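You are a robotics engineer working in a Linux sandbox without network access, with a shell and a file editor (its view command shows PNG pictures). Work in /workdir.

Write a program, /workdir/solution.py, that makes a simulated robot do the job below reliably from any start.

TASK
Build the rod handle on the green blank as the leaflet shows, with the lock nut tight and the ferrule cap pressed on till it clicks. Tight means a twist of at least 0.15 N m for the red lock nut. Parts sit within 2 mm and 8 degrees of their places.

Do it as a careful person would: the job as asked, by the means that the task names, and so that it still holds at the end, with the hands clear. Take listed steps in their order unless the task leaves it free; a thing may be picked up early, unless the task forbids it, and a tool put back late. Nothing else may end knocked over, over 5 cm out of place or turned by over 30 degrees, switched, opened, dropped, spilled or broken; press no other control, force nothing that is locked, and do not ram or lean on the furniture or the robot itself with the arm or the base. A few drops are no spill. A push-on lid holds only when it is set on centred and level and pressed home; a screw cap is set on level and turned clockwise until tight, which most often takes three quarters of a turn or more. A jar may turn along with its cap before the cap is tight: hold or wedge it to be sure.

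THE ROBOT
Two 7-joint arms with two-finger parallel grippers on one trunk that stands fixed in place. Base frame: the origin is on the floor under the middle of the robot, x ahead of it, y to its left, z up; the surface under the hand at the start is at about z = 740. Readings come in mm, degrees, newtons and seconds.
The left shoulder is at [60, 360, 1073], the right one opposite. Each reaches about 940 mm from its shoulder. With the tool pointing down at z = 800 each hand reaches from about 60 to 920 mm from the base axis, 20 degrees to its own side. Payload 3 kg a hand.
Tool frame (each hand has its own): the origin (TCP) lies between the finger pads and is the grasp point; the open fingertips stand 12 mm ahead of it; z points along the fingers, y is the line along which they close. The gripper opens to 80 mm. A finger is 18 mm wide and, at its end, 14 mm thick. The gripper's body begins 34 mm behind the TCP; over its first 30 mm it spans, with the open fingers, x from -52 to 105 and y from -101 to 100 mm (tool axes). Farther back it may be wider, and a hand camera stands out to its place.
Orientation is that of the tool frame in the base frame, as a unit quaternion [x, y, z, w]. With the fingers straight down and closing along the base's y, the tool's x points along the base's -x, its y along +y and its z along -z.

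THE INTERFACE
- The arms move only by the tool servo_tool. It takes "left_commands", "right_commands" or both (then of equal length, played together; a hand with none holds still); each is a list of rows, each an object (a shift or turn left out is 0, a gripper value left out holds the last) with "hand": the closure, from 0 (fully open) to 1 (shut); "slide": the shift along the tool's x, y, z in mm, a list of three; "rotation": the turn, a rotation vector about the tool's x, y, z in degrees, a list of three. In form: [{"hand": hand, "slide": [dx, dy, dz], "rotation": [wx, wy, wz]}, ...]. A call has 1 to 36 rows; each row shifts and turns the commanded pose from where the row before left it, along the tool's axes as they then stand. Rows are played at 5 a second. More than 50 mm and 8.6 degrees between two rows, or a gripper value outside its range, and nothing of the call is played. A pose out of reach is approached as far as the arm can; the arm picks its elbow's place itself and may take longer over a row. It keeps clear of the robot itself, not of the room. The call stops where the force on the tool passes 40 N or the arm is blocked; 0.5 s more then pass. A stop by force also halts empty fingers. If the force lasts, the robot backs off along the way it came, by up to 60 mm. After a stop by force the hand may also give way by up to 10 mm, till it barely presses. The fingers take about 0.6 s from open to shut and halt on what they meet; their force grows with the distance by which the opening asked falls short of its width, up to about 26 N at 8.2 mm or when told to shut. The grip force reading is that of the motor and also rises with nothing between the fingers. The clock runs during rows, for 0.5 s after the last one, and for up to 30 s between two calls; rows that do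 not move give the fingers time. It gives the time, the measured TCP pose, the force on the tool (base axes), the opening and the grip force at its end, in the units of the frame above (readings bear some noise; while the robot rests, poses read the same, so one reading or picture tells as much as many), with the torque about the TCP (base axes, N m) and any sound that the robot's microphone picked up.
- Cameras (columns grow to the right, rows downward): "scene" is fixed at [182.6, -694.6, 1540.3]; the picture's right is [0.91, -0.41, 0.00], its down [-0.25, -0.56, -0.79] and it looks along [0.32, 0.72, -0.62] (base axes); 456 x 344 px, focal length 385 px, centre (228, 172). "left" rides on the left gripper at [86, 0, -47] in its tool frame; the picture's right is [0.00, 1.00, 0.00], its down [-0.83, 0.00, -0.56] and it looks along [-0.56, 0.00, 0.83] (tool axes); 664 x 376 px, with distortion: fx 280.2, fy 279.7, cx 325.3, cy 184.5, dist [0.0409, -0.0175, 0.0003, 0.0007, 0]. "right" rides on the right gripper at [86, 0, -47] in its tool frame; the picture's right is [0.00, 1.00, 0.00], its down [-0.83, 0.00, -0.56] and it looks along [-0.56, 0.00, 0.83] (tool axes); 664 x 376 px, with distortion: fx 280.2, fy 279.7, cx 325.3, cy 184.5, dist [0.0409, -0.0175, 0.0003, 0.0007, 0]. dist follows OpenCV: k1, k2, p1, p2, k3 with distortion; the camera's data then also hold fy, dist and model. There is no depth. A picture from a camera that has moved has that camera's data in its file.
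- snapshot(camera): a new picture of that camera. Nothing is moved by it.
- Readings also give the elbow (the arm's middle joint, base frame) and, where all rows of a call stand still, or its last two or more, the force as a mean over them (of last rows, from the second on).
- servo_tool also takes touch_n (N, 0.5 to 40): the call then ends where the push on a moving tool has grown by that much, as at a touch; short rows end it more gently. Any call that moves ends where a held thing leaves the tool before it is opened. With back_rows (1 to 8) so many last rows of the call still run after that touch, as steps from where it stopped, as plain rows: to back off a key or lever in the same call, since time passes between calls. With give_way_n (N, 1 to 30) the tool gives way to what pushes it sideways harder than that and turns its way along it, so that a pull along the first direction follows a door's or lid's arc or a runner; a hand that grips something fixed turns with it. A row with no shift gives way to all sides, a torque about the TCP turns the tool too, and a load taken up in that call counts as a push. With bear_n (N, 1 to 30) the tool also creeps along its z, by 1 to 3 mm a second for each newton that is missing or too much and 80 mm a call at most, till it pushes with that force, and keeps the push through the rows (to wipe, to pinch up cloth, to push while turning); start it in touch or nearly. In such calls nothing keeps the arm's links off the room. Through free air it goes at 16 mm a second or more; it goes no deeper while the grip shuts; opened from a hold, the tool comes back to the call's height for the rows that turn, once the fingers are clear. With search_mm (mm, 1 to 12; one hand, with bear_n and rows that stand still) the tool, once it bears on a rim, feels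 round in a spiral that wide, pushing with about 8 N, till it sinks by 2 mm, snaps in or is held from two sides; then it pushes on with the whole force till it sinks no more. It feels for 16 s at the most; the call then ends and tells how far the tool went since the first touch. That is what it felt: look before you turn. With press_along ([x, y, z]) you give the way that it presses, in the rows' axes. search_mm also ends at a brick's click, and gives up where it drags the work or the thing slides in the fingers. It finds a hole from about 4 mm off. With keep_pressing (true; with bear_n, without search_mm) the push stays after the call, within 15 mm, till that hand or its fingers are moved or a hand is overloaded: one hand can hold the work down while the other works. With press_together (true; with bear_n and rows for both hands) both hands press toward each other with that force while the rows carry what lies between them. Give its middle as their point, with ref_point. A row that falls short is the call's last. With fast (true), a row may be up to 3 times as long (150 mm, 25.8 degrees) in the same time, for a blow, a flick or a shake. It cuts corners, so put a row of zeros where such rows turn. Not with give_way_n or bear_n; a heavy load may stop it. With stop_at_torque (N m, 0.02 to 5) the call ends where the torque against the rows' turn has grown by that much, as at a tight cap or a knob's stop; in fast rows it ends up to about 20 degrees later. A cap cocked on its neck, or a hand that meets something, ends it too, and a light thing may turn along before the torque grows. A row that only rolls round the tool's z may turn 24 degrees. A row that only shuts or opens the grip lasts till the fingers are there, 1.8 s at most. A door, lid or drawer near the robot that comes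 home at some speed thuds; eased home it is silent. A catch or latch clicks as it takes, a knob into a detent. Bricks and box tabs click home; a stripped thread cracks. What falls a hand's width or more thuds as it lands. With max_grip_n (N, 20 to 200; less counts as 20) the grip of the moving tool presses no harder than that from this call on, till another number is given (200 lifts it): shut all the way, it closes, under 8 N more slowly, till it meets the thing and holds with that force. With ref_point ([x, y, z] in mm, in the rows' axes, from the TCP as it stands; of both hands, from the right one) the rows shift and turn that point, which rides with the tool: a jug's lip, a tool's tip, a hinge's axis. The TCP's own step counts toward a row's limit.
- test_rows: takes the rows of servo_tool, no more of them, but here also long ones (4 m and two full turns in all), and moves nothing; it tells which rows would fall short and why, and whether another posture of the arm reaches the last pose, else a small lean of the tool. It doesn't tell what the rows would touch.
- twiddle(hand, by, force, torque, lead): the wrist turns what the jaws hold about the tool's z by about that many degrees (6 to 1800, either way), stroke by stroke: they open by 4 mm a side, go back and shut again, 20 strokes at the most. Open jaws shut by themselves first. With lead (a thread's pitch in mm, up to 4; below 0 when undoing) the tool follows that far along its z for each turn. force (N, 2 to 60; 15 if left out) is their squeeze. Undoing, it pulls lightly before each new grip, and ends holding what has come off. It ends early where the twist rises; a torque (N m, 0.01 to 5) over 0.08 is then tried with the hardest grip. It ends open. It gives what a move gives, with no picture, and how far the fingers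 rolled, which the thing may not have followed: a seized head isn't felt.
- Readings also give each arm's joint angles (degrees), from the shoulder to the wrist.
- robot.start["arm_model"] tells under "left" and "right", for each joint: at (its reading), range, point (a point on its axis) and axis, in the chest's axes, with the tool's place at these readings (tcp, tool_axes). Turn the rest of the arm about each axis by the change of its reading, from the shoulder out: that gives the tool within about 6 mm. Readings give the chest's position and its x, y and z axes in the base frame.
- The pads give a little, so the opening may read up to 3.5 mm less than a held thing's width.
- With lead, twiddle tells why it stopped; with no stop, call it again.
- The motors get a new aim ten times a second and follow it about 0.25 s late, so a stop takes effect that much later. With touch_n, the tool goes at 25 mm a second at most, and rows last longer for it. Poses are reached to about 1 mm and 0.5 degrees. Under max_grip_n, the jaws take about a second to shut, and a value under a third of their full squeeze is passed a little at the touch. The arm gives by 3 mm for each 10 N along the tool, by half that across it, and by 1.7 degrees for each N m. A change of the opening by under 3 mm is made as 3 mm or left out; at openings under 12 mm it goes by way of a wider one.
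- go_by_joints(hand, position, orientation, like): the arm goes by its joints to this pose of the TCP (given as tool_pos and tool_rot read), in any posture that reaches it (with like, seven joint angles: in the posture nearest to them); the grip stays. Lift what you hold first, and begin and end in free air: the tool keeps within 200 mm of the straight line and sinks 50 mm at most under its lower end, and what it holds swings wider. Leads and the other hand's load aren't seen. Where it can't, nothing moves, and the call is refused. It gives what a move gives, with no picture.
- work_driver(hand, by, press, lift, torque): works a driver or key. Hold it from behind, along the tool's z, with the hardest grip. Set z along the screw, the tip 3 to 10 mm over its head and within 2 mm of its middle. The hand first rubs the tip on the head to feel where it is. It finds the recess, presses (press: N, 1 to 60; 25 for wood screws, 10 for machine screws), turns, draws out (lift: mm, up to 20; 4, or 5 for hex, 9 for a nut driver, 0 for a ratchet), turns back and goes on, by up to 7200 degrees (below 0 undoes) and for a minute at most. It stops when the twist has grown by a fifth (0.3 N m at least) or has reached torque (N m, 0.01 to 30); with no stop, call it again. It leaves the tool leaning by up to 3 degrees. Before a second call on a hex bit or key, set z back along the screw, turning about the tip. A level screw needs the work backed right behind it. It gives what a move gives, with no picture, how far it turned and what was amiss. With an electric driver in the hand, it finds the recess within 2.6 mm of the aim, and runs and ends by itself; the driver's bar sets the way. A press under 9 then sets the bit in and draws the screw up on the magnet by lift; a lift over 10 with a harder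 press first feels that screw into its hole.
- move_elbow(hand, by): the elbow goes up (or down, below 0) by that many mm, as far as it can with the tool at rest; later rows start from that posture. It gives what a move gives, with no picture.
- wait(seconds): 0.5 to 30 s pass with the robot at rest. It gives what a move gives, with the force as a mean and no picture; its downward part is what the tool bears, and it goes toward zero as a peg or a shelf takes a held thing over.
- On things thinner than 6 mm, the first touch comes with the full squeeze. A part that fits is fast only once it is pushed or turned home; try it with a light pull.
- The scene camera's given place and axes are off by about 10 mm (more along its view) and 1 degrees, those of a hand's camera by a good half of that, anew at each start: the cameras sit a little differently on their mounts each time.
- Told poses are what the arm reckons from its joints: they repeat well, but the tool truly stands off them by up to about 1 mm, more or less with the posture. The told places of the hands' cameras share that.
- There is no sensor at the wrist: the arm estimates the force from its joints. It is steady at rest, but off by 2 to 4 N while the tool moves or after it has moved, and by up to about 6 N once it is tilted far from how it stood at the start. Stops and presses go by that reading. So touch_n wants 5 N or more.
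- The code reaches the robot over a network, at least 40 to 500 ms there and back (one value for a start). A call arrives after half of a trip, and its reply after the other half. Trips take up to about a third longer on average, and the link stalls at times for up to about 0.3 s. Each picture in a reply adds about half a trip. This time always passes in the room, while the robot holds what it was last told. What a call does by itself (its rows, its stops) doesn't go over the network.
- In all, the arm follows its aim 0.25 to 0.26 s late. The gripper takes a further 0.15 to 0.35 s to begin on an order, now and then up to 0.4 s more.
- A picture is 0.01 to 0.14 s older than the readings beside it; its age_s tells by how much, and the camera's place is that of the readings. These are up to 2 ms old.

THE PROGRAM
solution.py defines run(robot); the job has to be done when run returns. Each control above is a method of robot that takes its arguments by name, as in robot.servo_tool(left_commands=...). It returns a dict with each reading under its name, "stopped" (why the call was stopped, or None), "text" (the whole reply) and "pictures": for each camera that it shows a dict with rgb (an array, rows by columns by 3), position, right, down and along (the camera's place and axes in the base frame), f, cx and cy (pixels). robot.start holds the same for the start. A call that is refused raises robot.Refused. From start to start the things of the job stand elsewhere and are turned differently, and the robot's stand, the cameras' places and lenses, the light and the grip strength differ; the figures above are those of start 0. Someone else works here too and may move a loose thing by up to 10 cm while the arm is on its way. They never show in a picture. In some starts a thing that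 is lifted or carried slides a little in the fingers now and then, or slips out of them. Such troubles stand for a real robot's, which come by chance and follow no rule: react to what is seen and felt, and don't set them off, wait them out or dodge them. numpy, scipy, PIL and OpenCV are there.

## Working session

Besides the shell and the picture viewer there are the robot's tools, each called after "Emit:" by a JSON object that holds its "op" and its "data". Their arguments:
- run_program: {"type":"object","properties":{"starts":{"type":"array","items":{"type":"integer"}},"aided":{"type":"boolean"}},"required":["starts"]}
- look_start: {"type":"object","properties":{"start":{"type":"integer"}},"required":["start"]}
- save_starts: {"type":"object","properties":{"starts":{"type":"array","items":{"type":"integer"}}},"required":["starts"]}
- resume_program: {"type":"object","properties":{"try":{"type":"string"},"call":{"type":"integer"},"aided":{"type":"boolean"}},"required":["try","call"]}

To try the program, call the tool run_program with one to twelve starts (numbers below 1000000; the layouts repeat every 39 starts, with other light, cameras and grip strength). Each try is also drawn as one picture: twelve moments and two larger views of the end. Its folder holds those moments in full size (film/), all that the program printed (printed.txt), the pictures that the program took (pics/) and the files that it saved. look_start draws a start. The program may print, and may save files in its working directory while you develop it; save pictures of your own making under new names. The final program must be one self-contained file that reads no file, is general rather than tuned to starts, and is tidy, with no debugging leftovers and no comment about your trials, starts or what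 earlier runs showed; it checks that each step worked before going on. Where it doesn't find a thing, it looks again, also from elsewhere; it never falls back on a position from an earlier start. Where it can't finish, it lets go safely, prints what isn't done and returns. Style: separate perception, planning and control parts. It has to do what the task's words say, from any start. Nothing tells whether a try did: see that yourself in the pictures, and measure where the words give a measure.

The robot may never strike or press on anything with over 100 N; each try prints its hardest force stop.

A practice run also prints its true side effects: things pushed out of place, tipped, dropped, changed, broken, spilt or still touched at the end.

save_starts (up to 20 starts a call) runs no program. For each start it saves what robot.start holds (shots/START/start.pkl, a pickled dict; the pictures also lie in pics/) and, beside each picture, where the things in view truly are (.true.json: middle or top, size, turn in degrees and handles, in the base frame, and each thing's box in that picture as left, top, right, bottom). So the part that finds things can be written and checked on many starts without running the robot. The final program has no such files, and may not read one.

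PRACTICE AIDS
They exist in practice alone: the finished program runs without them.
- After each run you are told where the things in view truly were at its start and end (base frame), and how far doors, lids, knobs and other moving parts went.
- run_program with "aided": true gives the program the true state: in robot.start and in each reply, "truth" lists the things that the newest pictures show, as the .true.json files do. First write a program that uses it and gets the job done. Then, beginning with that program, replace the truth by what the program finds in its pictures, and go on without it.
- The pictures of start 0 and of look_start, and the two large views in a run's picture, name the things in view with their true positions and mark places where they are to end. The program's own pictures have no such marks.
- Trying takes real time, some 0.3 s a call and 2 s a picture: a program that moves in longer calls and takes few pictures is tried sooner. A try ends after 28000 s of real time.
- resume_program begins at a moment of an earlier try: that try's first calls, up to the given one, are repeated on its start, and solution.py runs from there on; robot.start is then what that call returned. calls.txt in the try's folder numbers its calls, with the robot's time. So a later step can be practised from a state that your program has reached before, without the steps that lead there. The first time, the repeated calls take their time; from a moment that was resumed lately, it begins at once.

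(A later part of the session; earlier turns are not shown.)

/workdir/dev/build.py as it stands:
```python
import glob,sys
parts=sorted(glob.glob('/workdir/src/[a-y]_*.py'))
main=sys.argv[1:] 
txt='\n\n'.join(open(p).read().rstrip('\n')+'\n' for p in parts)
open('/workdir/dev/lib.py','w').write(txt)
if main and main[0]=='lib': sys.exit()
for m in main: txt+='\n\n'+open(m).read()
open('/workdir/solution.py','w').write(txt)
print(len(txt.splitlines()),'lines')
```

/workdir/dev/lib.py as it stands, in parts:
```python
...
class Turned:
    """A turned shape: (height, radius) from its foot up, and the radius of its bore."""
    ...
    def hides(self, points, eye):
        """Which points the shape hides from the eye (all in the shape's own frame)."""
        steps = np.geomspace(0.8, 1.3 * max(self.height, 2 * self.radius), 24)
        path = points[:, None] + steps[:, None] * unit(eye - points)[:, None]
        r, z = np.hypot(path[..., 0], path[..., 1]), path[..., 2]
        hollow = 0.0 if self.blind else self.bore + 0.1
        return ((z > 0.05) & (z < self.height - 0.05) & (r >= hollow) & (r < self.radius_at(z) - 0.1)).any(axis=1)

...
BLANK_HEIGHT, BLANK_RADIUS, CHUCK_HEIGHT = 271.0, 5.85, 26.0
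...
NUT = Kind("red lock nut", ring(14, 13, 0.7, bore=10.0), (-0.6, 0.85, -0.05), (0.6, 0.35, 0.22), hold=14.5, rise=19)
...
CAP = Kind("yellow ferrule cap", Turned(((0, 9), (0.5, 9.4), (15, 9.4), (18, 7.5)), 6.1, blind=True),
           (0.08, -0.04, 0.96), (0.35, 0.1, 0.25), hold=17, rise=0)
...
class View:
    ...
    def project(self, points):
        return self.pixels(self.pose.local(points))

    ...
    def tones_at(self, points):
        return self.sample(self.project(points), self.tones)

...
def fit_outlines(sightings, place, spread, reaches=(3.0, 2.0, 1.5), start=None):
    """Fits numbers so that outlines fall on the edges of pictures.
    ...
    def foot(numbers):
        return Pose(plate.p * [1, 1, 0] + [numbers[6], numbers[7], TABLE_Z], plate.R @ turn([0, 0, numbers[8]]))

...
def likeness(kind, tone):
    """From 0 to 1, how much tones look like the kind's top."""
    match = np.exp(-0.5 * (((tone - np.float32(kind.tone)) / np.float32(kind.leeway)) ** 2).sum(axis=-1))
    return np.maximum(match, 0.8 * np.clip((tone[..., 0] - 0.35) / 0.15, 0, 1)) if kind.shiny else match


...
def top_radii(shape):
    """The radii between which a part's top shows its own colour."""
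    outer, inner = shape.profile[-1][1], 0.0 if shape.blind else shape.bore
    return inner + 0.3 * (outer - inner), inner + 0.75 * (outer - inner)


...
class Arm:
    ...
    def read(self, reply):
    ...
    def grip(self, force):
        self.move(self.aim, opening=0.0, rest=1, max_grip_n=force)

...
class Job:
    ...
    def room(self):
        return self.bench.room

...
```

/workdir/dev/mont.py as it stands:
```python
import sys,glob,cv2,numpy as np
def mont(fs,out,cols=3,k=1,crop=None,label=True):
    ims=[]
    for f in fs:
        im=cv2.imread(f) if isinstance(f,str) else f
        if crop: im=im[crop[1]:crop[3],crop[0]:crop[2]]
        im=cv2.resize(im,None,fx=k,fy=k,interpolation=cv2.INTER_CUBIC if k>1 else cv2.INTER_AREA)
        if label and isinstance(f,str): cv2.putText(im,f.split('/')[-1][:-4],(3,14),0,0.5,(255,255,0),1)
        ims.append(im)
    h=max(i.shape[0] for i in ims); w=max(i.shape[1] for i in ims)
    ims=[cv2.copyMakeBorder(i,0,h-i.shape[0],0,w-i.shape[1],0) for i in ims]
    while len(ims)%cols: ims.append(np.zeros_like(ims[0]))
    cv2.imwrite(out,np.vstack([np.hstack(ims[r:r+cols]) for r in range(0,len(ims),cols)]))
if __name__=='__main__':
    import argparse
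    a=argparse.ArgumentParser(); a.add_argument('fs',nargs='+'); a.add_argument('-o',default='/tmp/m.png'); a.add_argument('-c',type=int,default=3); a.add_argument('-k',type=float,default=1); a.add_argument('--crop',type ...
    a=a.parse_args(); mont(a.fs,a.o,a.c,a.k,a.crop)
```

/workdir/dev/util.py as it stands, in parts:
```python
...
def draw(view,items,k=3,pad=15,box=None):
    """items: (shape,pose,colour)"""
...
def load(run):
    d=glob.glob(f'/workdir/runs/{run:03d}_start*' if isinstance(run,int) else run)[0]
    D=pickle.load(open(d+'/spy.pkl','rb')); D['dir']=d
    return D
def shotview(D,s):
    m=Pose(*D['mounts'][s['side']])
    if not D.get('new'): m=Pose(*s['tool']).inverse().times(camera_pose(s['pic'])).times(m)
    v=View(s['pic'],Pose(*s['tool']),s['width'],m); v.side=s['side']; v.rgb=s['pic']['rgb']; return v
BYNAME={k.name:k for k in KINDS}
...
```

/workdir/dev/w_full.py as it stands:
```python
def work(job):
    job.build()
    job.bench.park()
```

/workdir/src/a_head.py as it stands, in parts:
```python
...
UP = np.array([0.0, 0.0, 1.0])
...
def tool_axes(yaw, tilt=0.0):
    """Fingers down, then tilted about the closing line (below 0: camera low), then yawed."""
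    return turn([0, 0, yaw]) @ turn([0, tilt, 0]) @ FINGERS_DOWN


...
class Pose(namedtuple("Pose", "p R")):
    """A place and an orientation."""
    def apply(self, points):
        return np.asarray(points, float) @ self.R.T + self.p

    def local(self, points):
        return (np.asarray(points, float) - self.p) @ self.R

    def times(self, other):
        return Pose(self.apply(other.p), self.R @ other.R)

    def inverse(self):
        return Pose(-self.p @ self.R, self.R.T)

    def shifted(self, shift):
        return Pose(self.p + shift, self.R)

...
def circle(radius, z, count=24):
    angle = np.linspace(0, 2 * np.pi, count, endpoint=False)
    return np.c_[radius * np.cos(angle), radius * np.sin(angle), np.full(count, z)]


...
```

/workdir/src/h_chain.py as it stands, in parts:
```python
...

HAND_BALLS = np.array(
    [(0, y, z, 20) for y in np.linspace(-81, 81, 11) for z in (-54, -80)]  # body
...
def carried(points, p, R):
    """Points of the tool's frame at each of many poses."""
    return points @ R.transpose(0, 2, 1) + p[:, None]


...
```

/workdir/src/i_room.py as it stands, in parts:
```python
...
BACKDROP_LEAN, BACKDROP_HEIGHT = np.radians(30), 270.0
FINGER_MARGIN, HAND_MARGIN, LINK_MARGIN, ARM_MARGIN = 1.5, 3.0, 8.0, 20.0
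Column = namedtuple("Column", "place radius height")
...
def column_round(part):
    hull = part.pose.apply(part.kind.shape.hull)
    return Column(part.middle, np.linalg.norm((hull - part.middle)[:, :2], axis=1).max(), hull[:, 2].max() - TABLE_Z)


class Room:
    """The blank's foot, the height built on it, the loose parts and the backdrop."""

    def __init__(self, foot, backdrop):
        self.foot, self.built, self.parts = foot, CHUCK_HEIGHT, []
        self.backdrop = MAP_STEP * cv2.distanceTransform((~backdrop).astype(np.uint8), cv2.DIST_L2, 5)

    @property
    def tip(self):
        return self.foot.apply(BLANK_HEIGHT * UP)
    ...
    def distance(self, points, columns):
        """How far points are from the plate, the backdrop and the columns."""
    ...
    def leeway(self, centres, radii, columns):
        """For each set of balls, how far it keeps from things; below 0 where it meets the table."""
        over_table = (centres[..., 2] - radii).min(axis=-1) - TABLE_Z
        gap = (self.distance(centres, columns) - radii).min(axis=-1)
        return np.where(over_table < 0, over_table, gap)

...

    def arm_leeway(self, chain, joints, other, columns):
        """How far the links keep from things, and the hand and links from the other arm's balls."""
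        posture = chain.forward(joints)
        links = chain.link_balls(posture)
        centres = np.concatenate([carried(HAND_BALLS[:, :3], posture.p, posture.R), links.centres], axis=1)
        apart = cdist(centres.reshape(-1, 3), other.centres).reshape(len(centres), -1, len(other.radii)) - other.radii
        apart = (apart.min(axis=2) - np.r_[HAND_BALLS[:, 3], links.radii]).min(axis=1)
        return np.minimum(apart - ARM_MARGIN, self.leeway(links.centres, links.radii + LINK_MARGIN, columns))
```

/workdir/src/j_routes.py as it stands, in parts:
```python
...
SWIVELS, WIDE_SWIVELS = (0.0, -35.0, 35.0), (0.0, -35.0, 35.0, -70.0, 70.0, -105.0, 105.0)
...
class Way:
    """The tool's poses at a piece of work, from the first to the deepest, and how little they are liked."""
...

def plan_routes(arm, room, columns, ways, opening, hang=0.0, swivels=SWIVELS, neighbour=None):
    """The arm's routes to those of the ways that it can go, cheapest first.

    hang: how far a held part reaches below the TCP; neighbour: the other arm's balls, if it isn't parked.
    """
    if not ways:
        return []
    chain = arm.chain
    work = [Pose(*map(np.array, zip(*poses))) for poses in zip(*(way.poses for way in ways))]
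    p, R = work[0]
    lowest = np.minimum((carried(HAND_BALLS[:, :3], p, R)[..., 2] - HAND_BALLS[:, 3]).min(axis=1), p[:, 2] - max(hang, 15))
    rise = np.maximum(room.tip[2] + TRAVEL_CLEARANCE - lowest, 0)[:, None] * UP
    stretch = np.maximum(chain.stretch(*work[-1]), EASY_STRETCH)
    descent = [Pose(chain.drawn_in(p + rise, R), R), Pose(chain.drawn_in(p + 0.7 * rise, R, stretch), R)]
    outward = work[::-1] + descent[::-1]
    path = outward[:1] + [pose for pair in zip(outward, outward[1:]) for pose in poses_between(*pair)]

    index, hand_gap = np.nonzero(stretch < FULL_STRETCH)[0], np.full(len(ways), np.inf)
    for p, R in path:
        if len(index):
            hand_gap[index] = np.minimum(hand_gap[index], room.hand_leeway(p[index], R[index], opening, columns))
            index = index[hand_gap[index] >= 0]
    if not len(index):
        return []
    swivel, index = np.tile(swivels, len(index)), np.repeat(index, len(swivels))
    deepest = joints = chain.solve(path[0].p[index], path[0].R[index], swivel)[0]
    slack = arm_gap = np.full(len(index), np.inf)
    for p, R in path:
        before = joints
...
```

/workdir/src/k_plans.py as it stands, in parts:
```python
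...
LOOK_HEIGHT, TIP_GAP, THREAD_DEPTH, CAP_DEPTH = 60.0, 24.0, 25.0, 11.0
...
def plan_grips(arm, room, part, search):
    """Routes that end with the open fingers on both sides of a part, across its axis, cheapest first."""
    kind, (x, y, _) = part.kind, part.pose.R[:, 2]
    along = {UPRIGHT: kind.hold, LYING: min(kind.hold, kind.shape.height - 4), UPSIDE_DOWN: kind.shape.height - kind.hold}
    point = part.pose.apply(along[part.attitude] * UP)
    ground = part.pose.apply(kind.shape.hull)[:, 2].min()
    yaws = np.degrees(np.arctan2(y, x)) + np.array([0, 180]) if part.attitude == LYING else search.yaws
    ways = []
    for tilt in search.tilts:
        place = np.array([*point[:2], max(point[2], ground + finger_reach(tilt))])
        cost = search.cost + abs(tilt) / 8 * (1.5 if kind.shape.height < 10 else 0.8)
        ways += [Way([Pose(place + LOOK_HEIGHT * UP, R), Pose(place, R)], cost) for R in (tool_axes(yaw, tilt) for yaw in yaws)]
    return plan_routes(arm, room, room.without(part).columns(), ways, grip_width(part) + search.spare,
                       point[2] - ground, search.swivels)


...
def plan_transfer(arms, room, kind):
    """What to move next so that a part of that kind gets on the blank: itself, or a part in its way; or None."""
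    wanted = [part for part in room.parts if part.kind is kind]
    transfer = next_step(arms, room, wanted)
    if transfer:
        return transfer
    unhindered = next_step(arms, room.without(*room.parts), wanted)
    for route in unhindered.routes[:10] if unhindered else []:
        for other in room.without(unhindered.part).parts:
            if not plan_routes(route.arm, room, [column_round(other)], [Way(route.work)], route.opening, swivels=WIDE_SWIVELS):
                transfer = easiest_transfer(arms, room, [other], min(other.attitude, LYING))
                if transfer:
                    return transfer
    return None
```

Emit:
{"op": "run_program", "data": {"starts": [9,17,26,32,36,21], "aided": true}}

```text
start 9: the program ran to its end; ended at 1075 s after 437 calls; force stops 0; side effects: none; picture: runs/021_start9/film.png
truly, at the start (base frame, mm): rubber butt ring middle [758.0, 319.0, 749.0], turned -174.0 degrees; pale cork ring middle [790.0, 198.0, 746.0], turned 62.0 degrees; dark cork ring middle [789.0, 423.0, 746.0], turned 72.0 degrees; pale cork ring middle [543.0, 14.0, 746.0], turned -29.0 degrees; pale cork ring middle [817.0, 40.0, 746.0], turned -19.0 degrees; dark cork ring middle [619.0, 295.0, 746.0], turned -131.0 degrees; pale cork ring middle [590.0, 122.0, 746.0], turned 28.0 degrees; gold trim ring middle [547.0, 194.0, 744.0], turned 41.0 degrees; reel seat middle [819.0, -20.0, 777.0], turned 77.0 degrees; sliding hood middle [796.0, -79.0, 747.0], turned -133.0 degrees; tapered fore grip middle [613.0, -8.0, 757.0], turned 60.0 degrees; winding check middle [623.0, 50.0, 744.0], turned -117.0 degrees; red lock nut middle [706.0, -62.0, 746.0], turned -143.0 degrees; yellow ferrule cap middle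 [764.0, -156.0, 749.0], turned -107.0 degrees
truly, at the end (base frame, mm): rubber butt ring middle [715.0, 70.0, 775.0], turned 150.0 degrees; pale cork ring middle [715.0, 70.0, 828.0], turned 54.0 degrees; dark cork ring middle [715.0, 70.0, 803.0], turned 64.0 degrees; pale cork ring middle [715.0, 70.0, 790.0], turned 8.0 degrees; pale cork ring middle [715.0, 70.0, 853.0], turned 9.0 degrees; dark cork ring middle [715.0, 70.0, 841.0], turned -179.0 degrees; pale cork ring middle [715.0, 70.0, 815.0], turned -3.0 degrees; gold trim ring middle [715.0, 71.0, 864.0], turned 86.0 degrees; reel seat middle [715.0, 70.0, 905.0], turned 105.0 degrees; sliding hood middle [716.0, 70.0, 916.0], turned 174.0 degrees; tapered fore grip middle [715.0, 70.0, 959.0], turned 75.0 degrees; winding check middle [715.0, 70.0, 980.0], turned -95.0 degrees; red lock nut middle [715.0, 70.0, 929.0], turned -165.0 degrees; yellow ferrule cap middle [715.0, 70.0, 1009.0], turned -76.0 degrees
left 0 calls 437 pics 74 cpu 29 touches 0 []

start 17: the program ran to its end; ended at 848 s after 401 calls; force stops 0; side effects: none; picture: runs/021_start17/film.png
truly, at the start (base frame, mm): rubber butt ring middle [679.0, 284.0, 749.0], turned 146.0 degrees; pale cork ring middle [822.0, 114.0, 746.0], turned 159.0 degrees; dark cork ring middle [729.0, 201.0, 746.0], turned 122.0 degrees; pale cork ring middle [654.0, -99.0, 746.0], turned 9.0 degrees; pale cork ring middle [656.0, 401.0, 746.0], turned 29.0 degrees; dark cork ring middle [810.0, 0.0, 746.0], turned 78.0 degrees; pale cork ring middle [465.0, 140.0, 746.0], turned 148.0 degrees; gold trim ring middle [580.0, 384.0, 744.0], turned 141.0 degrees; reel seat middle [799.0, 167.0, 777.0], turned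 -169.0 degrees; sliding hood middle [855.0, -160.0, 747.0], turned -81.0 degrees; tapered fore grip middle [750.0, -76.0, 757.0], turned -21.0 degrees; winding check middle [488.0, -100.0, 744.0], turned 37.0 degrees; red lock nut middle [567.0, 80.0, 746.0], turned -34.0 degrees; yellow ferrule cap middle [651.0, -9.0, 749.0], turned -49.0 degrees
truly, at the end (base frame, mm): rubber butt ring middle [715.0, 70.0, 775.0], turned 155.0 degrees; pale cork ring middle [822.0, 114.0, 746.0], turned 159.0 degrees; dark cork ring middle [715.0, 70.0, 803.0], turned 107.0 degrees; pale cork ring middle [715.0, 70.0, 816.0], turned 40.0 degrees; pale cork ring middle [715.0, 70.0, 790.0], turned -30.0 degrees; dark cork ring middle [715.0, 70.0, 841.0], turned 57.0 degrees; pale cork ring middle [715.0, 70.0, 828.0], turned -156.0 degrees; gold trim ring middle [580.0, 384.0, 744.0], turned 141.0 degrees; reel seat middle [799.0, 167.0, 777.0], turned -169.0 degrees; sliding hood middle [855.0, -160.0, 747.0], turned -81.0 degrees; tapered fore grip middle [750.0, -76.0, 757.0], turned -21.0 degrees; winding check middle [488.0, -100.0, 744.0], turned 37.0 degrees; red lock nut middle [567.0, 80.0, 746.0], turned -34.0 degrees; yellow ferrule cap middle [651.0, -9.0, 749.0], turned -49.0 degrees
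left 8 calls 401 pics 147 cpu 122 touches 1 ['[36] MISHAP the rubber butt ring was no longer there', '[182] MISHAP the pale cork ring was no longer there', '[204] MISHAP the pale cork ring was no longer there', '[227] MISHAP the pale cork ring was no longer there']

start 26: the program ran to its end; ended at 945 s after 433 calls; force stops 0; side effects: none; picture: runs/021_start26/film.png
truly, at the start (base frame, mm): rubber butt ring middle [613.0, 262.0, 749.0], turned 125.0 degrees; pale cork ring middle [374.0, 263.0, 746.0], turned 152.0 degrees; dark cork ring middle [469.0, 230.0, 746.0], turned -165.0 degrees; pale cork ring middle [703.0, -10.0, 746.0], turned 15.0 degrees; pale cork ring middle [473.0, 310.0, 746.0], turned -6.0 degrees; dark cork ring middle [500.0, 165.0, 746.0], turned 86.0 degrees; pale cork ring middle [788.0, 5.0, 746.0], turned 98.0 degrees; gold trim ring middle [545.0, 235.0, 744.0], turned -84.0 degrees; reel seat middle [535.0, 83.0, 777.0], turned 135.0 degrees; sliding hood middle [498.0, -37.0, 747.0], turned 170.0 degrees; tapered fore grip middle [711.0, 241.0, 757.0], turned -45.0 degrees; winding check middle [624.0, -106.0, 744.0], turned 133.0 degrees; red lock nut middle [510.0, -182.0, 746.0], turned -102.0 degrees; yellow ferrule cap middle [699.0, 76.0, 749.0], turned 80.0 degrees
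truly, at the end (base frame, mm): rubber butt ring middle [616.0, 70.0, 775.0], turned 110.0 degrees; pale cork ring middle [615.0, 70.0, 828.0], turned 105.0 degrees; dark cork ring middle [615.0, 70.0, 803.0], turned 146.0 degrees; pale cork ring middle [615.0, 70.0, 815.0], turned 12.0 degrees; pale cork ring middle [615.0, 70.0, 790.0], turned 9.0 degrees; dark cork ring middle [615.0, 70.0, 841.0], turned 78.0 degrees; pale cork ring middle [615.0, 70.0, 853.0], turned 126.0 degrees; gold trim ring middle [615.0, 70.0, 864.0], turned -113.0 degrees; reel seat middle [615.0, 70.0, 905.0], turned 41.0 degrees; sliding hood middle [615.0, 70.0, 916.0], turned 102.0 degrees; tapered fore grip middle [615.0, 70.0, 959.0], turned -75.0 degrees; winding check middle [615.0, 70.0, 980.0], turned 178.0 degrees; red lock nut middle [615.0, 70.0, 929.0], turned -146.0 degrees; yellow ferrule cap middle [615.0, 70.0, 1008.0], turned 65.0 degrees
left 0 calls 433 pics 68 cpu 25 touches 1 []

start 32: the program ran to its end; ended at 943 s after 428 calls; force stops 0; side effects: none; picture: runs/021_start32/film.png
truly, at the start (base frame, mm): rubber butt ring middle [656.0, 115.0, 749.0], turned 170.0 degrees; pale cork ring middle [853.0, 318.0, 746.0], turned 173.0 degrees; dark cork ring middle [789.0, -121.0, 746.0], turned 76.0 degrees; pale cork ring middle [843.0, 217.0, 746.0], turned 103.0 degrees; pale cork ring middle [640.0, 280.0, 746.0], turned -25.0 degrees; dark cork ring middle [548.0, 324.0, 746.0], turned -81.0 degrees; pale cork ring middle [870.0, 91.0, 746.0], turned 44.0 degrees; gold trim ring middle [729.0, 205.0, 744.0], turned 74.0 degrees; reel seat middle [520.0, -14.0, 777.0], turned 17.0 degrees; sliding hood middle [691.0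, -251.0, 747.0], turned 146.0 degrees; tapered fore grip middle [707.0, -133.0, 757.0], turned -72.0 degrees; winding check middle [836.0, -3.0, 744.0], turned 105.0 degrees; red lock nut middle [594.0, -14.0, 746.0], turned -15.0 degrees; yellow ferrule cap middle [724.0, 154.0, 749.0], turned 150.0 degrees
truly, at the end (base frame, mm): rubber butt ring middle [715.0, 20.0, 775.0], turned 175.0 degrees; pale cork ring middle [715.0, 21.0, 815.0], turned 125.0 degrees; dark cork ring middle [715.0, 20.0, 841.0], turned 70.0 degrees; pale cork ring middle [715.0, 21.0, 828.0], turned 75.0 degrees; pale cork ring middle [715.0, 21.0, 790.0], turned -87.0 degrees; dark cork ring middle [715.0, 20.0, 803.0], turned -159.0 degrees; pale cork ring middle [715.0, 20.0, 853.0], turned 43.0 degrees; gold trim ring middle [715.0, 20.0, 864.0], turned 72.0 degrees; reel seat middle [715.0, 20.0, 905.0], turned -10.0 degrees; sliding hood middle [715.0, 20.0, 916.0], turned 152.0 degrees; tapered fore grip middle [715.0, 20.0, 959.0], turned -72.0 degrees; winding check middle [715.0, 20.0, 980.0], turned 135.0 degrees; red lock nut middle [715.0, 20.0, 929.0], turned -62.0 degrees; yellow ferrule cap middle [715.0, 20.0, 1008.0], turned 135.0 degrees
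left 0 calls 428 pics 72 cpu 29 touches 1 []

start 36: the program ran to its end; ended at 893 s after 413 calls; force stops 0; side effects: none; picture: runs/021_start36/film.png
truly, at the start (base frame, mm): rubber butt ring middle [555.0, -256.0, 749.0], turned 124.0 degrees; pale cork ring middle [473.0, -190.0, 746.0], turned -139.0 degrees; dark cork ring middle [563.0, 241.0, 746.0], turned -94.0 degrees; pale cork ring middle [452.0, -88.0, 746.0], turned 102.0 degrees; pale cork ring middle [601.0, 182.0, 746.0], turned -170.0 degrees; dark cork ring middle [675.0, 122.0, 746.0], turned 119.0 degrees; pale cork ring middle [770.0, -128.0, 746.0], turned -37.0 degrees; gold trim ring middle [668.0, 215.0, 744.0], turned -136.0 degrees; reel seat middle [738.0, -264.0, 777.0], turned -10.0 degrees; sliding hood middle [584.0, -404.0, 747.0], turned 85.0 degrees; tapered fore grip middle [673.0, -18.0, 757.0], turned 21.0 degrees; winding check middle [630.0, -234.0, 744.0], turned 60.0 degrees; red lock nut middle [537.0, -472.0, 746.0], turned 31.0 degrees; yellow ferrule cap middle [501.0, -291.0, 749.0], turned 87.0 degrees; leaflet middle [936.0, 119.0, 873.0], turned -99.0 degrees
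truly, at the end (base frame, mm): rubber butt ring middle [665.0, -130.0, 775.0], turned 109.0 degrees; pale cork ring middle [665.0, -130.0, 815.0], turned -97.0 degrees; dark cork ring middle [665.0, -130.0, 841.0], turned -89.0 degrees; pale cork ring middle [665.0, -130.0, 790.0], turned 139.0 degrees; pale cork ring middle [665.0, -130.0, 828.0], turned 129.0 degrees; dark cork ring middle [665.0, -130.0, 803.0], turned 47.0 degrees; pale cork ring middle [665.0, -130.0, 853.0], turned -23.0 degrees; gold trim ring middle [665.0, -130.0, 864.0], turned -123.0 degrees; reel seat middle [665.0, -130.0, 905.0], turned -38.0 degrees; sliding hood middle [665.0, -130.0, 916.0], turned -35.0 degrees; tapered fore grip middle [665.0, -130.0, 959.0], turned 21.0 degrees; winding check middle [665.0, -130.0, 980.0], turned 59.0 degrees; red lock nut middle [665.0, -130.0, 929.0], turned 27.0 degrees; yellow ferrule cap middle [665.0, -130.0, 1008.0], turned 134.0 degrees
left 0 calls 413 pics 68 cpu 25 touches 1 []

start 21: the program ran to its end; ended at 1064 s after 443 calls; force stops 0; side effects: none; picture: runs/021_start21/film.png
truly, at the start (base frame, mm): rubber butt ring middle [460.0, 48.0, 749.0], turned 134.0 degrees; pale cork ring middle [724.0, -50.0, 746.0], turned -23.0 degrees; dark cork ring middle [657.0, 162.0, 746.0], turned -74.0 degrees; pale cork ring middle [665.0, 35.0, 746.0], turned 65.0 degrees; pale cork ring middle [688.0, 99.0, 746.0], turned 140.0 degrees; dark cork ring middle [573.0, 149.0, 746.0], turned 13.0 degrees; pale cork ring middle [483.0, 239.0, 746.0], turned 134.0 degrees; gold trim ring middle [496.0, -186.0, 744.0], turned -24.0 degrees; reel seat middle [666.0, -366.0, 777.0], turned 123.0 degrees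; sliding hood middle [756.0, 11.0, 747.0], turned -161.0 degrees; winding check middle [499.0, -129.0, 744.0], turned -42.0 degrees; red lock nut middle [540.0, -336.0, 746.0], turned 169.0 degrees; yellow ferrule cap middle [591.0, -300.0, 749.0], turned 81.0 degrees; leaflet middle [910.0, 188.0, 873.0], turned -96.0 degrees
truly, at the end (base frame, mm): rubber butt ring middle [615.0, -80.0, 775.0], turned 73.0 degrees; pale cork ring middle [615.0, -80.0, 853.0], turned 4.0 degrees; dark cork ring middle [615.0, -80.0, 803.0], turned -72.0 degrees; pale cork ring middle [615.0, -80.0, 815.0], turned 57.0 degrees; pale cork ring middle [615.0, -80.0, 790.0], turned 108.0 degrees; dark cork ring middle [615.0, -80.0, 841.0], turned 27.0 degrees; pale cork ring middle [615.0, -80.0, 828.0], turned -179.0 degrees; gold trim ring middle [615.0, -80.0, 864.0], turned -8.0 degrees; reel seat middle [615.0, -80.0, 905.0], turned 99.0 degrees; sliding hood middle [616.0, -80.0, 916.0], turned 101.0 degrees; tapered fore grip middle [615.0, -80.0, 959.0], turned 22.0 degrees; winding check middle [615.0, -80.0, 980.0], turned -57.0 degrees; red lock nut middle [615.0, -80.0, 929.0], turned 103.0 degrees; yellow ferrule cap middle [615.0, -80.0, 1008.0], turned 118.0 degrees
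left 0 calls 443 pics 73 cpu 33 touches 2 ['[49] MISHAP the pale cork ring was no longer there']
```

```bash
cd /workdir; sed -n 1,200p runs/021_start17/notes.txt | cut -c1-170 | head -60; grep -h twists runs/021_*/notes.txt; grep -h "press\|holder\|plate\|\] left \[\|\] right \[" runs/021_*/notes.txt | cut -c1-150
```

```text
[8] plate 0.7198363427180994
[17] left [ 0. -5.  4.] [715.  70. 740.] [86. 64. 74.]
[26] right [ 0.2 -3.3 -2.7] [714.8  70.8 740. ] [94. 62. 60.]
[26] parts 13 of 14 ['gold trim ring']
[33] parts 14 of 14 []
[36] rubber butt ring left cost 0.3 leeway 55 (-30, 0) seen [-4.6  3.3  0. ] 0.03
[36] MISHAP the rubber butt ring was no longer there
[45] parts 13 of 14 ['gold trim ring']
[53] parts 14 of 14 []
[56] rubber butt ring left cost 0.3 leeway 21 (-15, 0) seen [ 0.2 -0.4  0. ] 0.54
[59]    again [-0.1  0.3  0. ] 0.37
[61]    grip [-0.1  0.1 -0.5] 30.2
[65]    sag -0.5 tip [-0.2 -0.1  0. ]
[67]    touch at [ 0.2 -0.1 -2.2]
[68]    search [ -0.2   0.1 -49.9] stopped in row 3 (left hand): it sank and bears again, or is held from two sides; the commanded pose is now the measured one
[68]    down [ -0.2   0.1 -49.9] 32.8
[77] pale cork ring left cost 0.2 leeway 34 (-30, 0) seen [ 0.3 -0.2  0. ] 0.71
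[80]    again [ 0.2 -0.1  0. ] 0.61
[82]    grip [ 0.4 -0.2  0.9] 31.3
[86]    sag -0.5 tip [-0.4  0.   0. ]
[88]    down [ -0.3  -0.1 -40.7] 31.3
[97] dark cork ring left cost 0.1 leeway 14 (-75, 0) seen [-0.3 -0.3  0. ] 0.65
[100]    again [ 0.  -0.3  0. ] 0.66
[102]    grip [0.4 0.  0.4] 31.3
[106]    sag -0.5 tip [-0.2 -0.2  0. ]
[108]    down [  0.    0.1 -40.4] 31.3
[117] pale cork ring left cost 0.2 leeway 25 (-105, 0) seen [-0.5 -1.1  0. ] 0.74
[120]    again [ 0.  -0.7  0. ] 0.69
[122]    grip [-0.3 -0.1  0.7] 31.1
[126]    sag -0.5 tip [-0.1 -0.1  0. ]
[128]    down [ -0.1   0.  -40.4] 31.1
[137] pale cork ring left cost 0.3 leeway 37 (-120, 0) seen [-1.  -0.6  0. ] 0.69
[140]    again [ 0.2 -0.1  0. ] 0.68
[142]    grip [-0.   0.3  0.7] 31.3
[146]    sag 0.0 tip [-0.1 -0.4  0. ]
[148]    down [  0.6   0.  -39.6] 31.3
[158] dark cork ring right cost 2.8 leeway 18 (0, -16) seen [0.6 1.1 0. ] 0.68
[161]    again [ 0.  -0.2  0. ] 0.61
[163]    grip [ 0.1 -0.6  0.6] 31.1
[167]    sag 3.0 tip [0.4 0.1 0. ]
[169]    down [  0.1   0.1 -41.2] 31.1
[179] pale cork ring left cost 8.9 leeway 4 (-75, -16) seen [-0.2 -1.   0. ] 0.36
[182]    again [-2.6  1.   0. ] 0.17
[182] MISHAP the pale cork ring was no longer there
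[191] parts 7 of 8 ['gold trim ring']
[198] parts 8 of 8 []
[201] pale cork ring left cost 8.8 leeway 5 (-75, -16) seen [-0.3 -0.8  0. ] 0.42
[204]    again [ 0.4 -0.6  0. ] 0.19
[204] MISHAP the pale cork ring was no longer there
[213] parts 7 of 8 ['gold trim ring']
[221] parts 8 of 8 []
[224] pale cork ring left cost 9.0 leeway 4 (-75, -16) seen [-6.2 -2.1  0. ] 0.31
[227]    again [6.1 6.5 0. ] 0.12
[227] MISHAP the pale cork ring was no longer there
[236] parts 7 of 8 ['gold trim ring']
[243] parts 8 of 8 []
[246] pale cork ring left cost 8.8 leeway 5 (-75, -16) seen [-6.5 -2.8  0. ] 0.27
[249]    again [-5.7  0.6  0. ] 0.11
[249] MISHAP the pale cork ring was no longer there
[258] parts 7 of 8 ['gold trim ring']
[365] twists [  0.  -7.   6.  -8.  -1. -12.  -1.   2.  -4.  -2.  -5. -11.  -2.   1.  -1.   1.  -2.  24.   5.   4.  20.  22.   5.  30.]
[356] twists [-1.  5.  0. -1.  1.  5.  7.  1. -3. -0.  1.  2. -8. -4. -2.  2.  5.  4. 18. 10. 14. 14. 12. 20. 16.]
[350] twists [-5.  1.  2.  1. 12. 13.  1.  2.  1.  6. -0.  7. -6.  1.  4.  3.  1.  0. 31. 22. 22.]
[336] twists [ -1.   2.   2.   2. -10.   1.   3.  -4.  -4.  -1.   0.  -2.  -2.  -1.   7.  -2.  -5.  20.  18.  33.]
[359] twists [-2. -2. -2.  2.  2. -1.  6. -1. -2.  0. -2.  4.  2. -2. -1. -2. -6. 26. 25. 40.]
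[8] plate 0.7198363427180994
[17] left [ 0. -5.  4.] [715.  70. 740.] [86. 64. 74.]
[26] right [ 0.2 -3.3 -2.7] [714.8  70.8 740. ] [94. 62. 60.]
[7] plate 0.6539057495986031
[16] left [-0.1  2.3  7.9] [614.8 -80.2 740. ] [89. 66. 78.]
[25] right [ 4.9 -4.2  1.6] [615.4 -80.2 740. ] [92. 51. 73.]
[269] holder left 25.9
[436] press 14 [ 615.7  -79.6 1028.8] None None
[437] press 22 [ 615.4  -79.8 1027.9] snap None
[7] plate 0.6305900940751586
[16] left [-3.6  2.7  1.9] [614.9  70.3 740. ] [87. 51. 73.]
[25] right [ 1.6 -2.4  6.6] [615.   69.9 740. ] [93. 61. 84.]
[256] holder right 26.3
[426] press 14 [ 615.3   70.2 1029.7] None None
[427] press 22 [ 615.    70.2 1028.6] snap None
[7] plate 0.7998270623726879
[16] left [-1.2 -4.5 -4.8] [713.9  19.6 740. ] [83. 64. 56.]
[25] right [-1.2  0.1 -6.3] [715.   20.2 740. ] [88. 67. 66.]
[266] holder left 25.7
[421] press 14 [ 713.5   20.2 1029.2] None None
[422] press 22 [ 713.5   20.2 1028.2] snap None
[8] plate 0.7927396427152198
[17] left [-5.4 -1.8  7. ] [ 664.6 -130.4  740. ] [90. 66. 80.]
[26] right [ 7.3 -4.4 -6.9] [ 664.9 -129.9  740. ] [93. 61. 78.]
[256] holder right 25.7
[406] press 14 [ 665.  -129.4 1029.9] None None
[407] press 22 [ 664.8 -129.3 1029.1] snap None
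[7] plate 0.6649046690045168
[16] left [-6.7 -2.1  0.3] [715.   69.7 740. ] [81. 59. 71.]
[25] right [ 1.   2.  -8.3] [715.5  69.8 740. ] [95. 64. 65.]
[279] holder right 25.8
[431] press 14 [ 714.9   69.7 1030.2] snap None
```

```bash
cd /workdir; cat > /tmp/a.py <<'E'
from util import *
D=load('/workdir/runs/021_start17'); n=0
for s in D['shots']:
    if s['tag']=='pick_up' and 175<s['call']<240:
        v=shotview(D,s); name,pose=s['loc']['part']; k=BYNAME[name]
        cv2.imwrite(f'/tmp/t{n:02d}.png',draw(v,[(k.shape,Pose(*pose),(0,255,0))],2,box=(130,0,530,376))); n+=1
E
rm -f /tmp/t??.png; dev/py /tmp/a.py; python3 dev/mont.py /tmp/t0[01].png -c 2 -k 1
```

```text
(no output)
```

View /tmp/m.png

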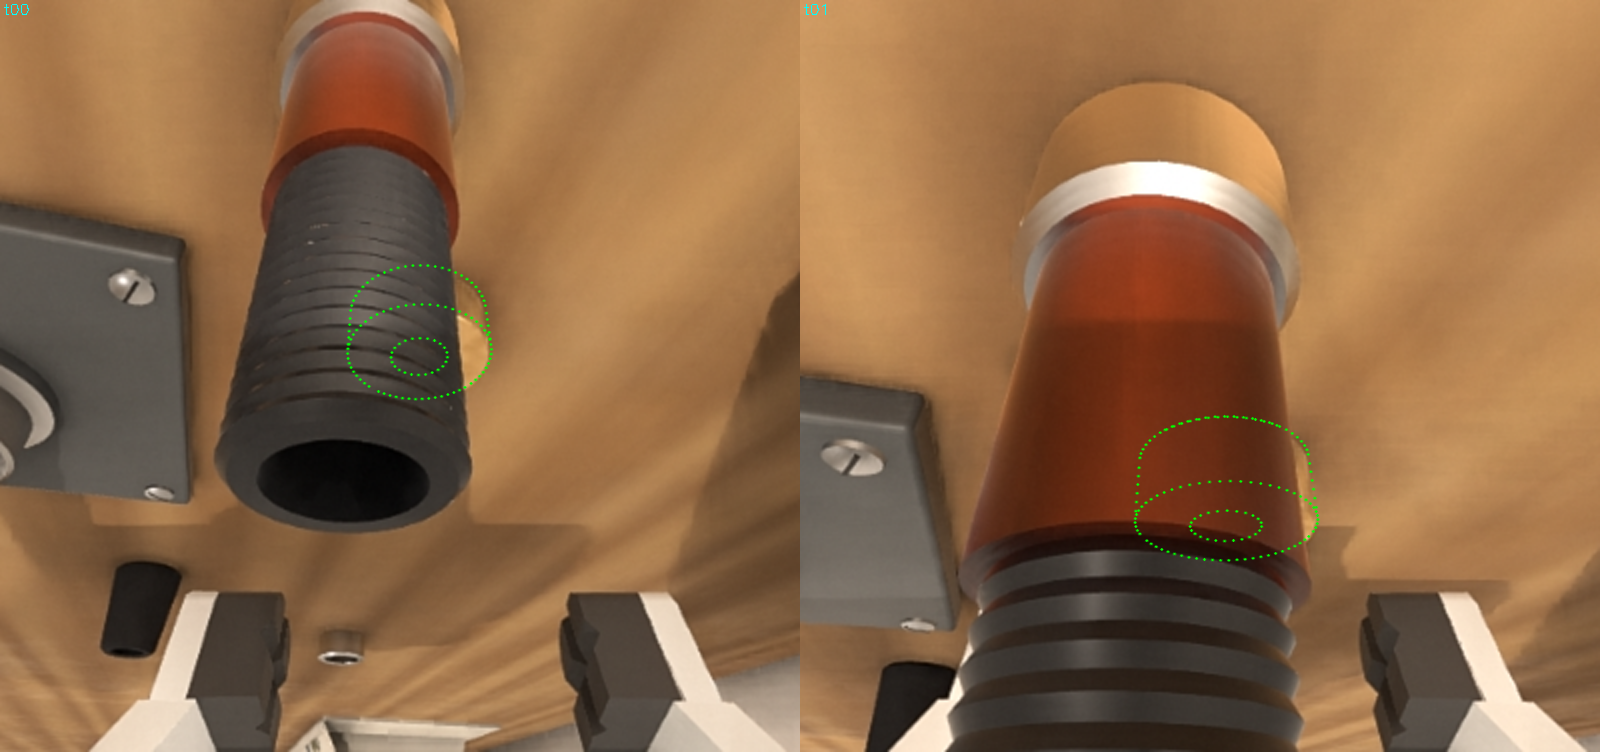

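```bash
cd /workdir; python3 - <<'E'
def sub(path,old,new,count=1):
    t=open(path).read(); assert old in t,(path,old); open(path,'w').write(t.replace(old,new,count))
sub('src/i_room.py','''    def arm_leeway(''','''    def sight_leeway(self, p, R, target, columns):
        """How far the hand camera's line of sight to the target keeps from things."""
        eye = carried(CAMERA[None], p, R)
        return self.leeway(eye + np.linspace(0.1, 0.75, 12)[:, None] * (target - eye), SIGHT_MARGIN, columns)

    def arm_leeway(''')
sub('src/i_room.py','FINGER_MARGIN, HAND_MARGIN, LINK_MARGIN, ARM_MARGIN = 1.5, 3.0, 8.0, 20.0','FINGER_MARGIN, HAND_MARGIN, LINK_MARGIN, ARM_MARGIN, SIGHT_MARGIN = 1.5, 3.0, 8.0, 20.0, 4.0')
sub('src/i_room.py','''        self.foot, self.built, self.parts = foot, CHUCK_HEIGHT, []
''','''        self.foot, self.built, self.parts = foot, CHUCK_HEIGHT, []
        self.failed_grips = []
''')
sub('src/i_room.py','''the loose parts and the backdrop."""''','''the loose parts, the backdrop, and the grips that came to nothing."""''')
sub('src/h_chain.py','''HAND_BALLS = np.array(''','''CAMERA = np.array([86.0, 0, -47])
HAND_BALLS = np.array(''')
sub('src/j_routes.py','swivels=SWIVELS, neighbour=None):','swivels=SWIVELS, neighbour=None, target=None):')
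sub('src/j_routes.py','''if it isn't parked.
''','''if it isn't parked;
    target: a point that the hand's camera has to see on the way.
''')
sub('src/j_routes.py','''    for p, R in path:
        if len(index):
            hand_gap''','''    if target is not None:
        for p in (work[0].p, (work[0].p + 2 * work[-1].p) / 3):
            hand_gap = np.minimum(hand_gap, room.sight_leeway(p, work[0].R, target, columns))
    for p, R in path:
        if len(index):
            hand_gap''')
sub('src/k_plans.py','''        ways += [Way([Pose(place + LOOK_HEIGHT * UP, R), Pose(place, R)], cost) for R in (tool_axes(yaw, tilt) for yaw in yaws)]
''','''        for grip in (Pose(place, tool_axes(yaw, tilt)) for yaw in yaws):
            failures = sum(np.less(grip.distance(failed), (15, 25)).all() for failed in room.failed_grips)
            ways.append(Way([grip.shifted(LOOK_HEIGHT * UP), grip], cost + 6 * failures))
''')
sub('src/k_plans.py','point[2] - ground, search.swivels)','point[2] - ground, search.swivels, target=part.middle)')
sub('src/k_plans.py','''            if not plan_routes(route.arm, room, [column_round(other)], [Way(route.work)], route.opening, swivels=WIDE_SWIVELS):''','''            if not plan_routes(route.arm, room, [column_round(other)], [Way(route.work)], route.opening,
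                               swivels=WIDE_SWIVELS, target=unhindered.part.middle):''')
E
python3 dev/build.py lib; cat > /tmp/a.py <<'E'
from util import *
D=load('/workdir/runs/021_start32'); n=0
for s in D['shots']:
    if s['tag']!='inspect': continue
    v=shotview(D,s); kind=BYNAME[s['loc']['kind']]; foot=Pose(*D['feet'][s['side']])
    base=s['built']
    if kind is NUT: base+=6
    if kind is CAP: base=260
    pose=foot.shifted(base*UP)
    uv=v.project(pose.apply(kind.shape.height/2*UP)).astype(int)
    x0,y0=max(uv[0]-60,0),min(max(uv[1]-60,0),256)
    cv2.imwrite(f'/tmp/t{n:02d}.png',draw(v,[(kind.shape,pose,(0,255,0))],3,box=(x0,y0,x0+120,y0+120))); n+=1
E
rm -f /tmp/t??.png; dev/py /tmp/a.py; python3 dev/mont.py /tmp/t??.png -c 5 -k 1
```

```text
(no output)
```

View /tmp/m.png

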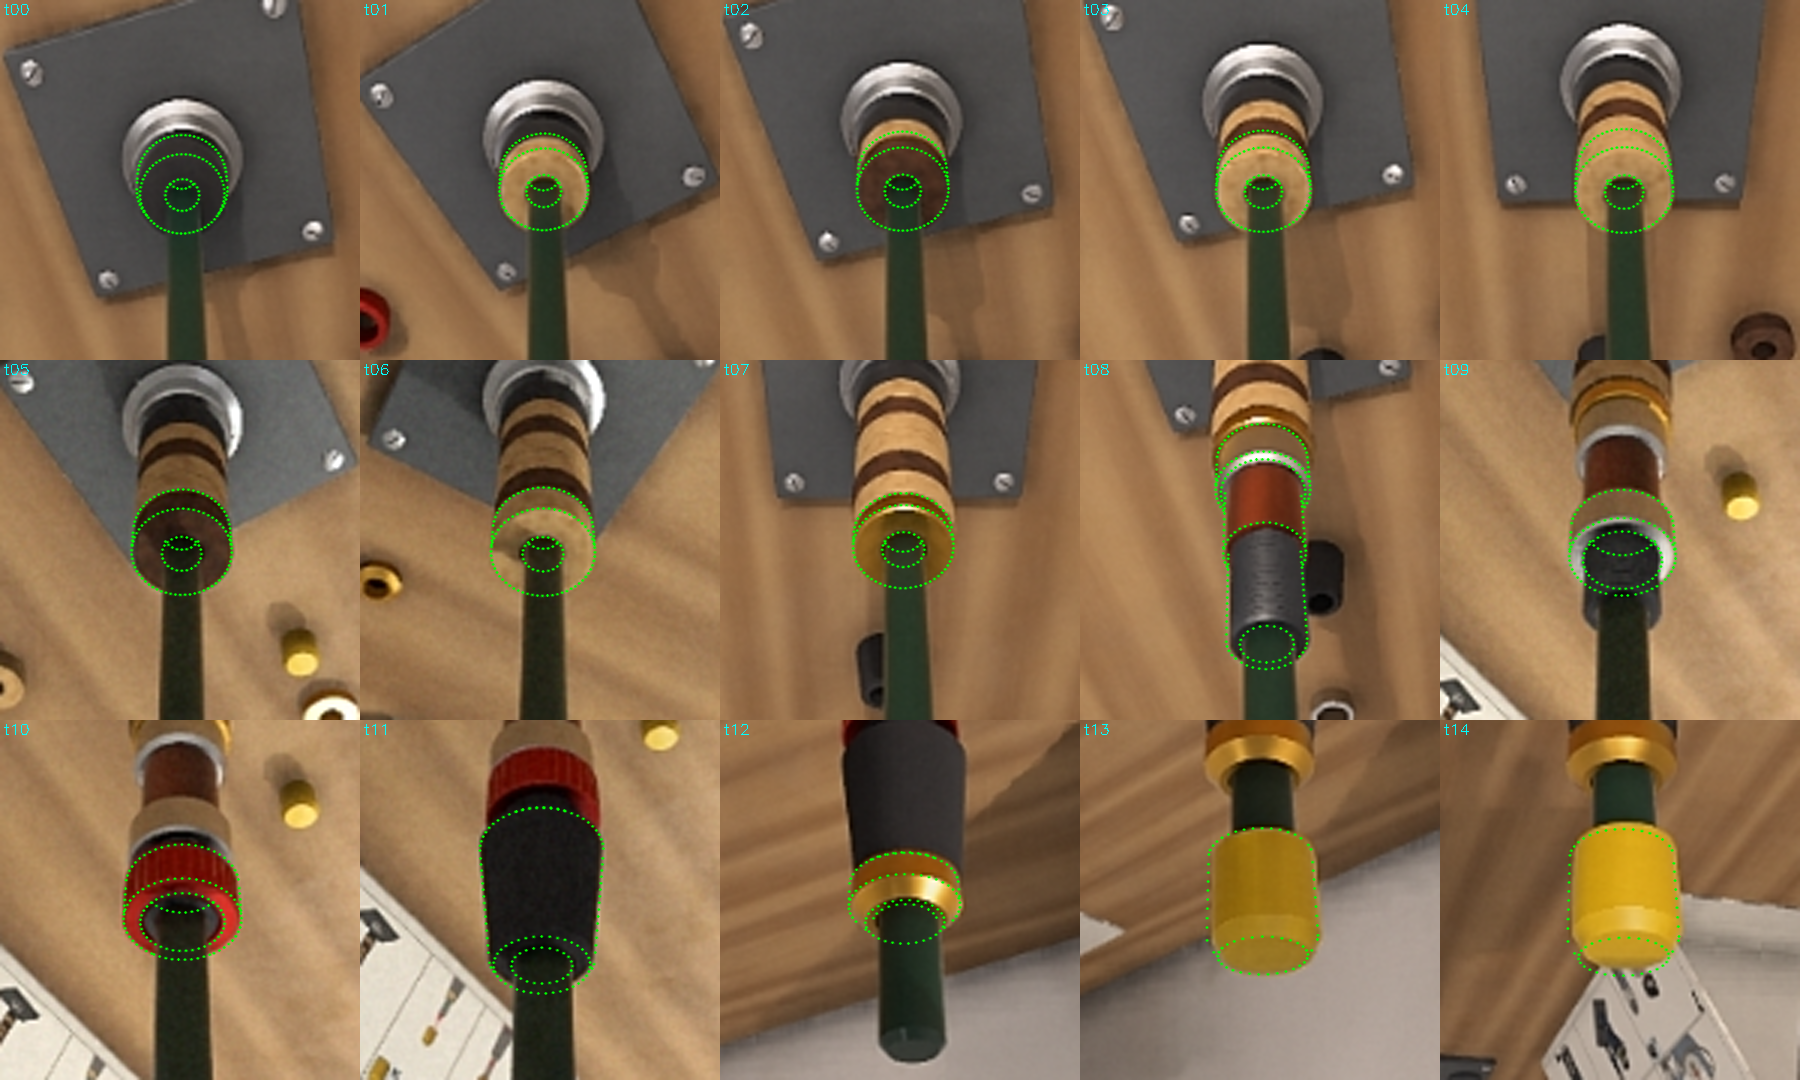

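```bash
cd /workdir; cat > /tmp/a.py <<'E'
from util import *
import collections
class OnRod:
    def __init__(s,shape): s.shape=shape
    def outline(s,eye):
        p,d=s.shape.outline(eye)
        if s.shape.blind: return p,d
        r=s.shape.bore
        rod=Turned(((0,r),(60,r)))
        keep=~rod.hides(p,eye)&(np.hypot(p[:,0],p[:,1])>r+0.5)
        return p[keep],d[keep]
def rest(kind,built): return 260.0 if kind is CAP else built+6*(kind is NUT)
def meas(v,kind,foot,base):
    pose=foot.shifted(base*UP); sh=OnRod(kind.shape)
    n,sup=fit_outlines([(v,sh)],lambda n,*_:v.pose.inverse().times(pose.shifted(n)),[0.5,0.5,1.0],(2.5,1.5))
    pose=pose.shifted(n); eye=pose.local(v.pose.p)
    top=np.vstack([circle(r,kind.shape.height) for r in top_radii(kind.shape)])
    top=top[~Turned(((0,kind.shape.bore+0.5),(80,kind.shape.bore+0.5))).hides(top,eye)] if not kind.shape.blind else top
    col=np.mean(likeness(kind,v.tones_at(pose.apply(top)))) if len(top) else -1
    return sup[0],col,n[2]
R=collections.defaultdict(lambda:([],[]))
for d in sorted(glob.glob('/workdir/runs/021_*')):
    D=load(d); S=[s for s in D['shots'] if s['tag']=='inspect']
    for i,s in enumerate(S[:14]):
        kind=BYNAME[s['loc']['kind']]; foot=Pose(*D['feet'][s['side']]); base=rest(kind,s['built'])
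        R[i,NK[kind.name]][0].append(meas(shotview(D,s),kind,foot,base))
        if i: R[i,NK[kind.name]][1].append(meas(shotview(D,S[i-1]),kind,Pose(*D['feet'][S[i-1]['side']]),base))
for k,(P,N) in R.items():
    P=np.array(P);N=np.array(N).reshape(-1,3)
    print(k,'sup',P[:,0],'neg',N[:,0],'| col',P[:,1],'neg',N[:,1],'| dz',P[:,2].round(1))
E
dev/py /tmp/a.py
```

```text
(0, 'butt') sup [0.49 0.49 0.5  0.21 0.64 0.44] neg [] | col [0.88 0.74 0.82 0.87 0.74 0.89] neg [] | dz [ 0.3 -0.5  0.2 -0.2  0.3 -0.2]
(1, 'pale') sup [0.74 0.71 0.83 0.64 0.81 0.73] neg [0.22 0.27 0.28 0.18 0.36 0.2 ] | col [0.83 0.78 0.65 0.76 0.41 0.86] neg [0. 0. 0. 0. 0. 0.] | dz [ 0.3  0.2 -0.   0.9  0.6 -0.2]
(2, 'dark') sup [0.69 0.69 0.83 0.71 0.81 0.72] neg [0.3  0.21 0.36 0.33 0.38 0.29] | col [0.87 0.86 0.74 0.89 0.67 0.83] neg [0.02 0.02 0.04 0.03 0.03 0.02] | dz [ 0.2  0.5 -0.3  1.1  0.4 -0.6]
(3, 'pale') sup [0.76 0.71 0.76 0.66 0.74 0.74] neg [0.27 0.35 0.33 0.29 0.36 0.29] | col [0.88 0.82 0.38 0.83 0.38 0.82] neg [0. 0. 0. 0. 0. 0.] | dz [-0.1  0.5  0.2  1.   1.  -0.2]
(4, 'pale') sup [0.55 0.53 0.63 0.49 0.61 0.45] neg [0.26 0.25 0.45 0.27 0.36 0.32] | col [0.86 0.8  0.37 0.79 0.54 0.85] neg [0.37 0.37 0.21 0.42 0.22 0.35] | dz [-0.1  0.1  0.8  0.3  0.4 -0.5]
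(5, 'dark') sup [0.83 0.77 0.85 0.83 0.76 0.78] neg [0.33 0.27 0.4  0.24 0.39 0.26] | col [0.72 0.83 0.67 0.56 0.52 0.85] neg [0.03 0.04 0.04 0.04 0.04 0.04] | dz [ 0.3  0.6  0.4  0.1  0.7 -0.6]
(6, 'pale') sup [0.69 0.72 0.76 0.72 0.69] neg [0.29 0.36 0.33 0.36 0.28] | col [0.7  0.24 0.46 0.49 0.71] neg [0.05 0.13 0.05 0.05 0.07] | dz [-0.1 -0.3  0.2  0.7 -0.3]
(7, 'trim') sup [0.66 0.67 0.85 0.69 0.64] neg [0.32 0.37 0.41 0.44 0.29] | col [0.74 0.73 0.47 0.7  0.74] neg [0.03 0.06 0.04 0.03 0.03] | dz [-0.1  0.4  0.1 -0.1 -0.3]
(8, 'seat') sup [0.69 0.63 0.68 0.71 0.62] neg [0.2  0.17 0.32 0.24 0.16] | col [0.57 0.47 0.42 0.4  0.46] neg [0.48 0.05 0.1  0.1  0.24] | dz [-1.2 -0.3  0.2 -0.2 -0.2]
(9, 'hood') sup [0.83 0.19 0.8  0.8  0.78] neg [0.23 0.22 0.16 0.3  0.1 ] | col [0.53 0.09 0.58 0.45 0.51] neg [0.11 0.11 0.11 0.27 0.06] | dz [-0.6  1.1 -0.3 -0.6 -0.4]
(10, 'nut') sup [0.58 0.81 0.75 0.77 0.81] neg [0.13 0.32 0.22 0.22 0.17] | col [0.62 0.56 0.64 0.52 0.49] neg [0.02 0.   0.02 0.02 0.02] | dz [-1.5 -0.5 -0.3 -0.7 -0.8]
(11, 'grip') sup [0.63 0.67 0.71 0.74 0.63] neg [0.27 0.25 0.36 0.36 0.29] | col [0.05 0.44 0.12 0.11 0.26] neg [0.02 0.02 0.   0.02 0.02] | dz [-1.1 -0.8 -0.5 -0.  -0.2]
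(12, 'check') sup [0.64 0.75 0.71 0.72 0.67] neg [0.28 0.22 0.37 0.3  0.38] | col [0.32 0.47 0.5  0.39 0.41] neg [0.05 0.05 0.05 0.05 0.05] | dz [-0.9 -0.1 -0.3  0.  -0.1]
(13, 'cap') sup [0.86 0.76 0.72 0.92 0.81] neg [0.17 0.22 0.08 0.12 0.3 ] | col [0.02 0.57 0.46 0.59 0.54] neg [0. 0. 0. 0. 0.] | dz [-0.1  0.1  0.1  0.6  0.6]
```

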